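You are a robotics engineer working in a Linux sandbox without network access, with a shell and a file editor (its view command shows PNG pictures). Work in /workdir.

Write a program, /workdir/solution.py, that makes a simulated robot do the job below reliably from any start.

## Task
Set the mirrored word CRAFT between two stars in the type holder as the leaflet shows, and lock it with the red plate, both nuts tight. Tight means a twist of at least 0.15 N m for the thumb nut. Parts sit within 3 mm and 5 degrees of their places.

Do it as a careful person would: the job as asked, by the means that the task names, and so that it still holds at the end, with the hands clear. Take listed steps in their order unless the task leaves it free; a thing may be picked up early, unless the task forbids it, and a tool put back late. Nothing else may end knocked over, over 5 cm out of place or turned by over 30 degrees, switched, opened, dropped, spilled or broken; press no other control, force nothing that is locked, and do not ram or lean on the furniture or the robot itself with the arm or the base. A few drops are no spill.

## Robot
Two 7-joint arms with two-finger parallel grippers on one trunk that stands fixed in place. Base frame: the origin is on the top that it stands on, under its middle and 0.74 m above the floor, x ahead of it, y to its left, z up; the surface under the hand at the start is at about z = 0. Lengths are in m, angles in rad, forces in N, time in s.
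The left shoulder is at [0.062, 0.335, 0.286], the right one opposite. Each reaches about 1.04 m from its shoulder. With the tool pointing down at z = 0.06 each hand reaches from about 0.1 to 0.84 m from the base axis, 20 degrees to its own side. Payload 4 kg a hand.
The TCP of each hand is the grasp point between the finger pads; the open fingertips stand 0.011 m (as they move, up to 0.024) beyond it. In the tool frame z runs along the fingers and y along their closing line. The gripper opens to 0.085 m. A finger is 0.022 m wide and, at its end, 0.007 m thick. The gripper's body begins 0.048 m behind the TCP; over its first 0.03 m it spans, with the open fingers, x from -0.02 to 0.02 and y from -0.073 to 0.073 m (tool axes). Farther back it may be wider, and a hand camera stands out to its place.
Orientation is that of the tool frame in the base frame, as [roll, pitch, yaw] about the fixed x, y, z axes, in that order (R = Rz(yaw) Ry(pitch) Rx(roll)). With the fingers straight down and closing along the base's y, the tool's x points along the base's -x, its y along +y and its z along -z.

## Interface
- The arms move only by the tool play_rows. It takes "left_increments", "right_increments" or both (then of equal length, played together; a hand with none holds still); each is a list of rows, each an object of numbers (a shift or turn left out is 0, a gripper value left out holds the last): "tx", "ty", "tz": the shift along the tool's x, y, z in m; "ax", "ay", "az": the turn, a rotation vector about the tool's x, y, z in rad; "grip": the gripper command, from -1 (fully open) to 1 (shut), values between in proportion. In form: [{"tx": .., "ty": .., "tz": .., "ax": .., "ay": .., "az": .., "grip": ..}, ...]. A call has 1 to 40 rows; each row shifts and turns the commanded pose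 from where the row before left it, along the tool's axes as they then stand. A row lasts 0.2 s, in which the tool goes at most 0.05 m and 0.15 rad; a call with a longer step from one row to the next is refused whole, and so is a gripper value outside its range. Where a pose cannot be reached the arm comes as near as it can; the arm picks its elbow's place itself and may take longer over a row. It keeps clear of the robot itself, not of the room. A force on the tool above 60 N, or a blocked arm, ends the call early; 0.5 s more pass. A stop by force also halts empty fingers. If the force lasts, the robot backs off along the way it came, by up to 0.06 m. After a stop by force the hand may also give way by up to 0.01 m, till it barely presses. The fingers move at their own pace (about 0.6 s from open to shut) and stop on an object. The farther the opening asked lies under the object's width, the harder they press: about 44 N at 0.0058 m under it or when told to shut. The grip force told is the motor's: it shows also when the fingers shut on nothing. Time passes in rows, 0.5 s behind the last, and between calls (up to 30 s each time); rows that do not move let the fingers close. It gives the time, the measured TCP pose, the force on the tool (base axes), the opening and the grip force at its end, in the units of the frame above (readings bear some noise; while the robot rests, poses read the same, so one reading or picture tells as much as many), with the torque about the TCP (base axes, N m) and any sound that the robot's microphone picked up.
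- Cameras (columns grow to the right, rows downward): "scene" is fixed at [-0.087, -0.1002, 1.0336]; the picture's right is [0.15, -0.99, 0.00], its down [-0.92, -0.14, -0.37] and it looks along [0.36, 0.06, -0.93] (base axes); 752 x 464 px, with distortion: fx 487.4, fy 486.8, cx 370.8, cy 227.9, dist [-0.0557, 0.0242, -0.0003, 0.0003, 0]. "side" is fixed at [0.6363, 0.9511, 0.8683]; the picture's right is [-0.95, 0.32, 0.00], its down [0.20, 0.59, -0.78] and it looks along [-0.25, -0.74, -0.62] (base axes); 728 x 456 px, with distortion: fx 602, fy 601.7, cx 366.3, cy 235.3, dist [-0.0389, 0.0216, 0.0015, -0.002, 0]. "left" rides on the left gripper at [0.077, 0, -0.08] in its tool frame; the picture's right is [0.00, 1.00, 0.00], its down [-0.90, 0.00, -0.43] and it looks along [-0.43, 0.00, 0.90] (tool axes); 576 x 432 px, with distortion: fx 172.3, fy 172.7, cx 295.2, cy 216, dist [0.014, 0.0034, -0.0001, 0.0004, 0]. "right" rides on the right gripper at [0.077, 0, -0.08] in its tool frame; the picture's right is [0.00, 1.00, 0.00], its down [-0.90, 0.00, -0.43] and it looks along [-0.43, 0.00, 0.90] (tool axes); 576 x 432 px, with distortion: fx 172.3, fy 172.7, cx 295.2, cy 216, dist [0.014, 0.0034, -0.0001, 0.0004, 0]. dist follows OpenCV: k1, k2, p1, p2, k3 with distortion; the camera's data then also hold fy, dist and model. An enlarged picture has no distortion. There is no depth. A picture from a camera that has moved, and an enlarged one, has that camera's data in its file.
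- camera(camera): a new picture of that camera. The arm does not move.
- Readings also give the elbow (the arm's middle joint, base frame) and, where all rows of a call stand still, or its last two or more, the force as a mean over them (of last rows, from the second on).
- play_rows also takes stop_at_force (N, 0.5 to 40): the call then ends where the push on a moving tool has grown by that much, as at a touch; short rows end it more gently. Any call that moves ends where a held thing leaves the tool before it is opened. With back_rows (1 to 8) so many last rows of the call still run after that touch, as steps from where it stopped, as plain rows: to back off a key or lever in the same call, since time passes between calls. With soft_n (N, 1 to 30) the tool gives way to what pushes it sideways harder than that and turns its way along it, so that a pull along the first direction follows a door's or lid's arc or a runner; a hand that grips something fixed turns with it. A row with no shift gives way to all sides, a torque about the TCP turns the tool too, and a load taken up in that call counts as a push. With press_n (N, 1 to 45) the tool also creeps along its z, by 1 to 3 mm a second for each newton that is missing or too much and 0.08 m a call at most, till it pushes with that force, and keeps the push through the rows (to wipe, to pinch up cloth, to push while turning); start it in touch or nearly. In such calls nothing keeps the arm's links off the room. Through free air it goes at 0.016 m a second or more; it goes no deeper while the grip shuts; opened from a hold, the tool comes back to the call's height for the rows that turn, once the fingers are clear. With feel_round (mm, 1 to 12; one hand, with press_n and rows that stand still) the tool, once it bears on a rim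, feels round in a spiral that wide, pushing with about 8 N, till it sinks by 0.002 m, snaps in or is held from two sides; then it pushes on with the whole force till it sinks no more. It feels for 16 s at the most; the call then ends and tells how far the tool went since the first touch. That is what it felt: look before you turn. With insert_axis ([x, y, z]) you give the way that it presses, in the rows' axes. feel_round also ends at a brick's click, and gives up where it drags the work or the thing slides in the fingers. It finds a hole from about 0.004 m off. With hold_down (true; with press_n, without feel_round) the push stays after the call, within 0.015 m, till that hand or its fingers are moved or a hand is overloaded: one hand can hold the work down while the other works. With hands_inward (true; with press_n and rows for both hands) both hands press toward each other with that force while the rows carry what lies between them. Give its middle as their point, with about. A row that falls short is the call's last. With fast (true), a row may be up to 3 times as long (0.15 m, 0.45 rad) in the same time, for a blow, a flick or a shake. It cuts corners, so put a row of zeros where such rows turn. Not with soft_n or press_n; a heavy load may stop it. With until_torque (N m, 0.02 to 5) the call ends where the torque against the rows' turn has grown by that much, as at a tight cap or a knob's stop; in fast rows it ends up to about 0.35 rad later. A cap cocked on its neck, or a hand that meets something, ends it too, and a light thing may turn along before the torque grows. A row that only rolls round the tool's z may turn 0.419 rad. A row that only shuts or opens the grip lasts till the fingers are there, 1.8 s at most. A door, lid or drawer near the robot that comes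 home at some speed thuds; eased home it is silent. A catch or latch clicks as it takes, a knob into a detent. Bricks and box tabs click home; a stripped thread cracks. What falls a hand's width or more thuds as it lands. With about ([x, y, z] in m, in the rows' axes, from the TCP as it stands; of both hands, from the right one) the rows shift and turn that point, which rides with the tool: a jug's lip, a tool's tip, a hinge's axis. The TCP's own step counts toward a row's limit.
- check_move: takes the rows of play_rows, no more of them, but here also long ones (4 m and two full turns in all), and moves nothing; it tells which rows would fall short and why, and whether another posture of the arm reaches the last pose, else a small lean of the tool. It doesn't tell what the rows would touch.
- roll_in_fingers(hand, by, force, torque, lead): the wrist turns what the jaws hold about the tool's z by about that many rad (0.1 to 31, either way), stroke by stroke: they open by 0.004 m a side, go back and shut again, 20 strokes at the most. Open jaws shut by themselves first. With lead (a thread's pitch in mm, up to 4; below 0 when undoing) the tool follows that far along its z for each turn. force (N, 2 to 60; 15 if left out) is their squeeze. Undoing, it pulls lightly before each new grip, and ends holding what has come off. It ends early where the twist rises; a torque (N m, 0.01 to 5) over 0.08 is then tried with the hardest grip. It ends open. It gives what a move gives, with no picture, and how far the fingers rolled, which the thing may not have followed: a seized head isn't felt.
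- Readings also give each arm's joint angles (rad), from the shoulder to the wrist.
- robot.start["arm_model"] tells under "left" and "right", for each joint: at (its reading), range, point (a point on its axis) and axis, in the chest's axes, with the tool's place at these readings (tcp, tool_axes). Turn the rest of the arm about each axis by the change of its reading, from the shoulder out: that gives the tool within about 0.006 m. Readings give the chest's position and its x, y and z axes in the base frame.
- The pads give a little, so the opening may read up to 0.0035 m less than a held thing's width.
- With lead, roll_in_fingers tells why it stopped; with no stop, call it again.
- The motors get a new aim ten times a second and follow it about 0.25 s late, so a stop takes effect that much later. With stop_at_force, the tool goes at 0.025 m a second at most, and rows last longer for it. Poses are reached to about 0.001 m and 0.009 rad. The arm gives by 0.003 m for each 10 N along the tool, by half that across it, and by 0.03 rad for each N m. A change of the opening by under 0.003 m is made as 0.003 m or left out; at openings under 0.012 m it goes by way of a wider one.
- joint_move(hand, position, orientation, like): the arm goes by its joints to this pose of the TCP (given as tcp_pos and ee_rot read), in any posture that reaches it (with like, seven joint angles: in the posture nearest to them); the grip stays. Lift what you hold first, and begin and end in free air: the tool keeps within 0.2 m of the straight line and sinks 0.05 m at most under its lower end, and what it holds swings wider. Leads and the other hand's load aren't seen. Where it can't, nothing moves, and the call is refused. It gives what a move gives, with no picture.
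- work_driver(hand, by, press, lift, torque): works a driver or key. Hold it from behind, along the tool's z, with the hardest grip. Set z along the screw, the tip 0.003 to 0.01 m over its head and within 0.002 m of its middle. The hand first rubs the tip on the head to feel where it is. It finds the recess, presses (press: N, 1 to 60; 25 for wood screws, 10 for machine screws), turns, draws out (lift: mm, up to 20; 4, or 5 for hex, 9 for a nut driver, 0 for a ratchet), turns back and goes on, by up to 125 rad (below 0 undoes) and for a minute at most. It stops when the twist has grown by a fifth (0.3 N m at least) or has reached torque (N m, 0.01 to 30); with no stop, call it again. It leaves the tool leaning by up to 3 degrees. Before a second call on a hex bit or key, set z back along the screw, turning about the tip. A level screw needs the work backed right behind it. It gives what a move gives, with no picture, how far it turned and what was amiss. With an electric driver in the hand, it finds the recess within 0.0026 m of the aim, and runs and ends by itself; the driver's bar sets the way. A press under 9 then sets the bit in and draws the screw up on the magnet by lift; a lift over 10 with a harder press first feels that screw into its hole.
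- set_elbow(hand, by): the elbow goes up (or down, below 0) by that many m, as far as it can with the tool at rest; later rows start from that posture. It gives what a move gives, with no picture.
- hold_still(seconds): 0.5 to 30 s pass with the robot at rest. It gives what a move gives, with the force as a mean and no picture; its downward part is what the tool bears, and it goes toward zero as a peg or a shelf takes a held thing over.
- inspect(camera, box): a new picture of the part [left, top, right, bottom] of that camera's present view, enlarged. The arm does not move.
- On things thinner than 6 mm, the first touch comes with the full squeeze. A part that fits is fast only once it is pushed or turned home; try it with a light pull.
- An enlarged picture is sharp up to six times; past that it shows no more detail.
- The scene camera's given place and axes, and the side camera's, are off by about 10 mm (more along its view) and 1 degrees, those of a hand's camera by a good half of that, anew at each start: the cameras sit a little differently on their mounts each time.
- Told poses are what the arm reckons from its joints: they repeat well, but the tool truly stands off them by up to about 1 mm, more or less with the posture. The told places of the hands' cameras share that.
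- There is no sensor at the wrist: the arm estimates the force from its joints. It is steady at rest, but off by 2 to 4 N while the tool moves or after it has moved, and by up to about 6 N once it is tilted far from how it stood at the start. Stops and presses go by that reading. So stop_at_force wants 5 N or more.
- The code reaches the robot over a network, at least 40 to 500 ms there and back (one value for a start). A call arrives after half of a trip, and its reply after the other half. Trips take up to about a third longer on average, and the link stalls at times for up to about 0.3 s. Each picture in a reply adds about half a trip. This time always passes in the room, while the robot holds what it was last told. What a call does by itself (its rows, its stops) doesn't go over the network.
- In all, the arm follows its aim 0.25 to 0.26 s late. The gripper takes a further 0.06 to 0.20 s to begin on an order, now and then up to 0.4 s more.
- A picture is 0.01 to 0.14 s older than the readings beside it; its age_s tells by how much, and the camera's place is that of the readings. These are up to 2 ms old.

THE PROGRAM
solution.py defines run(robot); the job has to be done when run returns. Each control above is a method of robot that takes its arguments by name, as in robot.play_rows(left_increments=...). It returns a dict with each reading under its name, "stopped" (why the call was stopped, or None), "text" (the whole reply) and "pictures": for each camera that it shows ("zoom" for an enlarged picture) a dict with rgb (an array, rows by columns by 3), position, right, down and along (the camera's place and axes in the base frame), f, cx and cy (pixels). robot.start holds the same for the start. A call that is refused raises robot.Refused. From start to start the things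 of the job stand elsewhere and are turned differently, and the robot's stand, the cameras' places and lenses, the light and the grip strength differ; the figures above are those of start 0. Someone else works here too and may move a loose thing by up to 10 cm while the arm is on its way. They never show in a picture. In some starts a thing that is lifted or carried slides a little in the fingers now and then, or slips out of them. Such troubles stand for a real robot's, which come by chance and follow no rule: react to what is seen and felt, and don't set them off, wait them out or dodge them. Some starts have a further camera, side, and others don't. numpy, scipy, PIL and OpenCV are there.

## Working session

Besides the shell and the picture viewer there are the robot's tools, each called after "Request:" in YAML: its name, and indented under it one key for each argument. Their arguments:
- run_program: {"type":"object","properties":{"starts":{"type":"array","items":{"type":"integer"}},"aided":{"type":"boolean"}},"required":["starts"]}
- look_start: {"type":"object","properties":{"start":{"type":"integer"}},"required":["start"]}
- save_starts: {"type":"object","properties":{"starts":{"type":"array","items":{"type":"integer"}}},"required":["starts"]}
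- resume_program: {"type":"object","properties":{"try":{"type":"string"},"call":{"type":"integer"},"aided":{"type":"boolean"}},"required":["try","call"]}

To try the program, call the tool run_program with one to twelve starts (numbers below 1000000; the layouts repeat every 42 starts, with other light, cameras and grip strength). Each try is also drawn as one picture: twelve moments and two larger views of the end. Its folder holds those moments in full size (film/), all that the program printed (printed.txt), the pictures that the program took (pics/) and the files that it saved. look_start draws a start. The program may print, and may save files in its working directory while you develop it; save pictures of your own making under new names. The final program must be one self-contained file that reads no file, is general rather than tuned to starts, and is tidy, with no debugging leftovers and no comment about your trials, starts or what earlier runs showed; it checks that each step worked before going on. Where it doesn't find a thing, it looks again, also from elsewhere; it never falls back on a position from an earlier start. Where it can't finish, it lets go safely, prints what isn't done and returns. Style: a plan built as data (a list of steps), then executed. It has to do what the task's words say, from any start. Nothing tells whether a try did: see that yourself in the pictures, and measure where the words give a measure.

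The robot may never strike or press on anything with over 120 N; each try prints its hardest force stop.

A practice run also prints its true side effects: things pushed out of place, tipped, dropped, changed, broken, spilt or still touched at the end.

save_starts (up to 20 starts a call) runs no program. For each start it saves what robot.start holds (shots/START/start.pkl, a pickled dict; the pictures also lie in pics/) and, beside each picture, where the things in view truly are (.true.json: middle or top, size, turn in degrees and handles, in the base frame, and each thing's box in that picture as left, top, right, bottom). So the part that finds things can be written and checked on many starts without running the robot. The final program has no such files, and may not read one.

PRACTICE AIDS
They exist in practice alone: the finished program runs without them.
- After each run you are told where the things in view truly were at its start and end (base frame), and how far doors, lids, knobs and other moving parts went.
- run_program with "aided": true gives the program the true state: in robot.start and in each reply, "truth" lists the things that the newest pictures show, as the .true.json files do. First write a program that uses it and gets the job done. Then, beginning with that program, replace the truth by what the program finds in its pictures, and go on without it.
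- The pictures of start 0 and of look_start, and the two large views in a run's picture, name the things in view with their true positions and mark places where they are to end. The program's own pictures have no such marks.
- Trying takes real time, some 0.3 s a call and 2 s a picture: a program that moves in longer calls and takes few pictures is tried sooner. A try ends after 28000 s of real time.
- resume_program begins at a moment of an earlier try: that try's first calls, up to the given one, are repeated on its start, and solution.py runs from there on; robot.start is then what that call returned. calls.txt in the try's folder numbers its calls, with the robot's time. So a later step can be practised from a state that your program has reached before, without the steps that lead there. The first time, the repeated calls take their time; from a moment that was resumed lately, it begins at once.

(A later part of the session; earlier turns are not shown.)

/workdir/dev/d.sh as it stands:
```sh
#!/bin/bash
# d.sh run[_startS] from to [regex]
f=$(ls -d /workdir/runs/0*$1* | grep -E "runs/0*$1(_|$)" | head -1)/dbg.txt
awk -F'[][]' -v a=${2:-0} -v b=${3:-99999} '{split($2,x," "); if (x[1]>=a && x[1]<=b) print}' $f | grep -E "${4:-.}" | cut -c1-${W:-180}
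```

```bash
cd /workdir/dev; cp ../solution.py bak/solution_024.py; W=330 ./d.sh 24_start3 0 999 'ROLL|SOUND' | head -14; W=200 ./d.sh 24_start3 0 999 'STEP 1[01]'; echo; W=200 ./d.sh 24_start9 0 999 'travel|Setback|check|calibrate|KNOWN' | head -40
```

```text
[437 111 693.9] ROLL {'hand': 'right', 'by': np.float64(2.4179938779914942), 'torque': 0.35, 'lead': 1.0} time: 693.9 | left_tcp_pos: [0.2844, 0.6122, 0.1998] | left_ee_rot: [-3.14, 0.002, 0.897] | left_wrist_force: [1.9, -1.9, 0.0] | left_mean force: [1.87, -1.83, -0.02] | left_wrist_torque: [0.24, 0.16, -0.15] | left_grip_widt
[439 111 705.7] ROLL {'hand': 'right', 'by': np.float64(2.4179938779914942), 'torque': 0.35, 'lead': 1.0} time: 705.7 | left_tcp_pos: [0.2844, 0.6122, 0.1998] | left_ee_rot: [-3.14, 0.002, 0.897] | left_wrist_force: [1.9, -1.8, 0.0] | left_mean force: [1.89, -1.8, -0.02] | left_wrist_torque: [0.24, 0.17, -0.16] | left_grip_width
[441 111 718.6] ROLL {'hand': 'right', 'by': np.float64(2.4179938779914942), 'torque': 0.35, 'lead': 1.0} time: 718.6 | left_tcp_pos: [0.2844, 0.6122, 0.1998] | left_ee_rot: [-3.14, 0.002, 0.897] | left_wrist_force: [1.9, -1.8, -0.1] | left_mean force: [1.89, -1.8, -0.06] | left_wrist_torque: [0.24, 0.17, -0.16] | left_grip_widt
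[443 111 732.3] ROLL {'hand': 'right', 'by': np.float64(2.4179938779914942), 'torque': 0.35, 'lead': 1.0} time: 732.3 | left_tcp_pos: [0.2844, 0.6122, 0.1998] | left_ee_rot: [-3.14, 0.002, 0.897] | left_wrist_force: [1.8, -1.8, -0.1] | left_mean force: [1.87, -1.79, -0.12] | left_wrist_torque: [0.23, 0.17, -0.16] | left_grip_wid
[445 111 752.5] ROLL {'hand': 'right', 'by': np.float64(2.4179938779914942), 'torque': 0.35, 'lead': 1.0} time: 752.5 | left_tcp_pos: [0.2844, 0.6122, 0.1998] | left_ee_rot: [-3.14, 0.002, 0.897] | left_wrist_force: [1.9, -1.8, -0.2] | left_mean force: [1.92, -1.81, -0.17] | left_wrist_torque: [0.23, 0.17, -0.16] | left_grip_wid
[447 111 771.4] ROLL {'hand': 'right', 'by': np.float64(2.4179938779914942), 'torque': 0.35, 'lead': 1.0} time: 771.4 | left_tcp_pos: [0.2844, 0.6122, 0.1998] | left_ee_rot: [-3.14, 0.002, 0.897] | left_wrist_force: [1.9, -1.8, -0.1] | left_mean force: [1.9, -1.76, -0.13] | left_wrist_torque: [0.24, 0.17, -0.17] | left_grip_widt
[449 111 783.7] ROLL {'hand': 'right', 'by': np.float64(2.4179938779914942), 'torque': 0.35, 'lead': 1.0} time: 783.7 | left_tcp_pos: [0.2843, 0.6122, 0.1998] | left_ee_rot: [-3.14, 0.002, 0.897] | left_wrist_force: [1.9, -1.8, -0.1] | left_mean force: [1.94, -1.79, -0.09] | left_wrist_torque: [0.24, 0.18, -0.17] | left_grip_wid
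[451 111 796.0] ROLL {'hand': 'right', 'by': np.float64(2.4179938779914942), 'torque': 0.35, 'lead': 1.0} time: 796.0 | left_tcp_pos: [0.2844, 0.6122, 0.1998] | left_ee_rot: [-3.14, 0.002, 0.897] | left_wrist_force: [2.0, -1.7, -0.1] | left_mean force: [2.04, -1.74, -0.08] | left_wrist_torque: [0.22, 0.19, -0.16] | left_grip_wid
[453 111 816.2] ROLL {'hand': 'right', 'by': np.float64(2.4179938779914942), 'torque': 0.35, 'lead': 1.0} time: 816.2 | left_tcp_pos: [0.2844, 0.6122, 0.1998] | left_ee_rot: [-3.14, 0.002, 0.897] | left_wrist_force: [2.1, -1.7, -0.2] | left_mean force: [2.09, -1.7, -0.23] | left_wrist_torque: [0.23, 0.19, -0.16] | left_grip_widt
[471 115 856.4] ROLL {'hand': 'right', 'by': np.float64(2.4179938779914942), 'torque': 0.35, 'lead': 1.0} time: 856.4 | left_tcp_pos: [0.2845, 0.6122, 0.1998] | left_ee_rot: [-3.14, 0.002, 0.897] | left_wrist_force: [1.9, -1.0, -0.7] | left_mean force: [1.98, -1.0, -0.65] | left_wrist_torque: [0.18, 0.23, -0.13] | left_grip_widt
[473 115 868.6] ROLL {'hand': 'right', 'by': np.float64(2.4179938779914942), 'torque': 0.35, 'lead': 1.0} time: 868.6 | left_tcp_pos: [0.2843, 0.6122, 0.1998] | left_ee_rot: [-3.14, 0.002, 0.897] | left_wrist_force: [2.0, -1.1, -0.6] | left_mean force: [1.97, -1.04, -0.63] | left_wrist_torque: [0.19, 0.24, -0.13] | left_grip_wid
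[475 115 880.8] ROLL {'hand': 'right', 'by': np.float64(2.4179938779914942), 'torque': 0.35, 'lead': 1.0} time: 880.8 | left_tcp_pos: [0.2843, 0.6122, 0.1998] | left_ee_rot: [-3.14, 0.002, 0.897] | left_wrist_force: [1.9, -1.0, -0.5] | left_mean force: [1.93, -1.06, -0.49] | left_wrist_torque: [0.18, 0.23, -0.13] | left_grip_wid
[477 115 893.0] ROLL {'hand': 'right', 'by': np.float64(2.4179938779914942), 'torque': 0.35, 'lead': 1.0} time: 893.0 | left_tcp_pos: [0.2843, 0.6122, 0.1998] | left_ee_rot: [-3.14, 0.002, 0.897] | left_wrist_force: [1.9, -1.1, -0.5] | left_mean force: [1.97, -1.11, -0.41] | left_wrist_torque: [0.19, 0.23, -0.13] | left_grip_wid
[479 115 905.2] ROLL {'hand': 'right', 'by': np.float64(2.4179938779914942), 'torque': 0.35, 'lead': 1.0} time: 905.2 | left_tcp_pos: [0.2844, 0.6122, 0.1998] | left_ee_rot: [-3.14, 0.002, 0.897] | left_wrist_force: [2.0, -1.2, -0.4] | left_mean force: [2.02, -1.13, -0.35] | left_wrist_torque: [0.2, 0.25, -0.11] | left_grip_widt
[350 103 484.0] STEP 10 at call 350
[370 108 510.9] STEP 11 at call 370

[  8   4  13.6] travel right (283.8 -612.0 200.0|-51.6) err [0.28 -0.19 -0.70|1.6 -4.0 3.0] j [ 1.63 -0.3   2.45  1.96  0.23  0.96 -0.19] (4.8s)
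[ 10   4  21.9] travel left (440.0 170.0 320.0|91.7) err [-0.11 0.40 0.10|-1.6 -2.0 -0.0] j [ 0.69  0.26  0.39  1.54 -0.1   1.37 -1.89] (5.1s)
[ 14   6  29.4] travel left (316.6 81.4 200.0|-44.1) err [-0.52 -0.59 -0.50|0.6 0.0 0.4] j [ 0.67  0.25 -0.12  1.95  0.04  0.95 -0.04] (3.5s)
[ 17   7  32.8] travel left (406.8 58.1 85.0|-129.6) err [-0.14 -0.08 -0.40|0.4 -2.0 5.1] j [ 0.4   0.64 -0.39  1.83  0.35  0.74  1.29] 
[ 18   8  32.8] >> Setback in 'find the parts': block A is no longer where it was
[ 20   8  40.1] travel left (440.0 170.0 320.0|91.7) err [-1.09 -0.23 -2.00|-2.6 3.0 -2.0] j [ 0.76  0.26  0.48  1.53 -0.12  1.38 -1.88] (4.5s)
[ 24  10  47.2] travel left (375.4 39.8 200.0|-42.6) err [0.34 0.16 -0.90|-0.4 -4.0 1.2] j [ 0.72  0.39 -0.03  1.72  0.02  1.02 -0.01] (3.6s)
[ 27  11  50.7] travel left (465.5 20.0 85.0|-128.1) err [-0.91 0.21 -1.00|1.6 3.0 -2.6] j [ 0.42  0.75 -0.38  1.57  0.33  0.88  1.32] 
[ 30  12  54.1] travel left (350.7 64.7 80.0|-42.4) err [-0.50 0.24 -1.20|-1.6 -2.0 -8.6] j [ 0.77  0.53  0.04  2.   -0.04  0.61  0.04] 
[ 33  13  55.5] travel left (407.5 12.4 75.0|-42.4) err [0.81 0.53 -0.30|-1.6 -5.0 -5.5] j [ 0.77  0.67  0.04  1.73 -0.04  0.75  0.03] 
[ 36  14  59.0] travel left (406.1 -44.4 85.0|43.5) err [0.62 0.40 -0.20|-5.6 -2.0 -3.8] j [ 1.09  0.74  0.45  1.6  -0.39  0.88 -1.26] 
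[ 37  15  59.0] calibrate left [0.86 -0.50 1.26|-4.7 5.9 8.2] (25.1s)
[ 39  15  61.8] travel left (440.0 170.0 320.0|91.7) err [-0.20 -0.11 -0.30|-7.6 -2.0 1.0] j [ 1.01  0.3   0.84  1.55 -0.22  1.39 -1.76] 
[ 51  27  61.8] scan KNOWN leaflet(622.0 -17.3 0.0|-98.3) plate(457.3 -272.8 12.0|94.9) holder(337.9 -126.3 0.0|-96.0) plate rest(457.3 -272.8 0.0|94.9) A(407.5 13.3 0.0|23.6) R(213.9 83.3 0.0|-132.8)
[ 53  27  81.0] travel left (283.8 612.0 200.0|51.6) err [0.53 1.14 -0.20|3.6 -5.0 1.0] j [-0.23  0.32  0.86  1.96 -0.28  0.99  0.32] (3.2s)
[ 54  27  81.0] check right hand would fall short: row 8 (row 8: joint 1 at its end (1 is at the shoulder); short by 0.022 m and 0.052 rad; another posture of the arm reaches the last pose)
[ 55  27  81.0] check right hand would fall short: row 9 (row 9: joint 1 at its end (1 is at the shoulder); short by 0.02 m and 0.052 rad; another posture of the arm reaches the last pose)
[ 56  27  81.0] check right hand would fall short: row 9 (row 9: joint 1 at its end (1 is at the shoulder); short by 0.019 m and 0.017 rad; another posture of the arm reaches the last pose)
[ 57  27  81.0] check right hand would fall short: row 9 (row 9: joint 1 at its end (1 is at the shoulder); short by 0.02 m and 0.035 rad; another posture of the arm reaches the last pose)
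[ 57  27  81.0] >> Setback in 'find the parts': the right arm finds no free way
[ 59  27  85.7] travel left (440.0 170.0 320.0|91.7) err [-0.22 0.79 -0.10|-1.6 -4.0 -1.0] j [ 1.02  0.31  0.86  1.55 -0.24  1.4  -1.74] 
[ 60  28  85.7] scan KNOWN leaflet(622.0 -17.3 0.0|-98.3) plate(457.3 -272.8 12.0|94.9) holder(337.9 -126.3 0.0|-96.0) plate rest(457.3 -272.8 0.0|94.9) A(407.5 13.3 0.0|23.6) R(213.9 83.3 0.0|-132.8)
[ 62  28  90.4] travel left (283.8 612.0 200.0|51.6) err [0.91 -0.31 -0.90|1.6 -3.0 1.0] j [-0.25  0.31  0.84  1.96 -0.28  0.99  0.32] 
[ 63  28  90.4] check right hand would fall short: row 8 (row 8: joint 1 at its end (1 is at the shoulder); short by 0.054 m and 0.14 rad; another posture of the arm reaches the last pose)
[ 64  28  90.4] check right hand would fall short: row 9 (row 9: joint 1 at its end (1 is at the shoulder); short by 0.054 m and 0.157 rad; another posture of the arm reaches the last pose)
[ 65  28  90.4] check right hand would fall short: row 10 (row 10: joint 1 at its end (1 is at the shoulder); short by 0.05 m and 0.035 rad; another posture of the arm reaches the last pose)
[ 66  28  90.4] check right hand would fall short: row 9 (row 9: joint 1 at its end (1 is at the shoulder); short by 0.055 m and 0.157 rad; another posture of the arm reaches the last pose)
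[ 66  28  90.4] >> Setback in 'find the parts': the right arm finds no free way
[ 68  28  94.4] travel left (440.0 170.0 320.0|91.7) err [-0.61 0.18 0.40|0.4 4.0 1.0] j [ 1.01  0.3   0.84  1.54 -0.23  1.4  -1.76] 
[ 69  29  94.4] scan KNOWN leaflet(622.0 -17.3 0.0|-98.3) plate(457.3 -272.8 12.0|94.9) holder(337.9 -126.3 0.0|-96.0) plate rest(457.3 -272.8 0.0|94.9) A(407.5 13.3 0.0|23.6) R(213.9 83.3 0.0|-132.8)
[ 71  29  98.9] travel left (283.8 612.0 200.0|51.6) err [0.38 -0.66 1.10|-4.6 -2.0 4.0] j [-0.26  0.31  0.83  1.96 -0.28  0.98  0.33] 
[ 72  29  98.9] check right hand would fall short: row 9, 10 (row 9: joint 1 at its end (1 is at the shoulder); short by 0.062 m and 0.122 rad; another posture of the arm reaches the last pose)
[ 73  29  98.9] check right hand would fall short: row 9, 10 (row 9: joint 1 at its end (1 is at the shoulder); short by 0.066 m and 0.157 rad; another posture of the arm reaches the last pose)
[ 74  29  98.9] check right hand would fall short: row 9, 10 (row 9: joint 1 at its end (1 is at the shoulder); short by 0.042 m and 0.035 rad; another posture of the arm reaches the last pose)
[ 75  29  98.9] check right hand would fall short: row 10, 11 (row 10: joint 1 at its end (1 is at the shoulder); short by 0.06 m and 0.087 rad; another posture of the arm reaches the last pose)
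[ 75  29  98.9] >> Setback in 'find the parts': the right arm finds no free way
[ 77  29 102.9] travel left (440.0 170.0 320.0|91.7) err [-0.42 0.59 0.50|-3.6 5.0 -1.0] j [ 1.03  0.31  0.86  1.55 -0.23  1.39 -1.75] 
[ 78  30 102.9] scan KNOWN leaflet(622.0 -17.3 0.0|-98.3) plate(457.3 -272.8 12.0|94.9) holder(337.9 -126.3 0.0|-96.0) plate rest(457.3 -272.8 0.0|94.9) A(407.5 13.3 0.0|23.6) R(213.9 83.3 0.0|-132.8)
[ 80  30 107.6] travel left (283.8 612.0 200.0|51.6) err [0.61 -0.20 0.20|0.4 -2.0 1.0] j [-0.24  0.32  0.85  1.96 -0.28  0.99  0.33] 
[ 81  30 107.6] check right hand would fall short: row 9, 10, 11 (row 9: joint 1 at its end (1 is at the shoulder); short by 0.076 m and 0.157 rad; another posture of the arm reaches the last pose)
```

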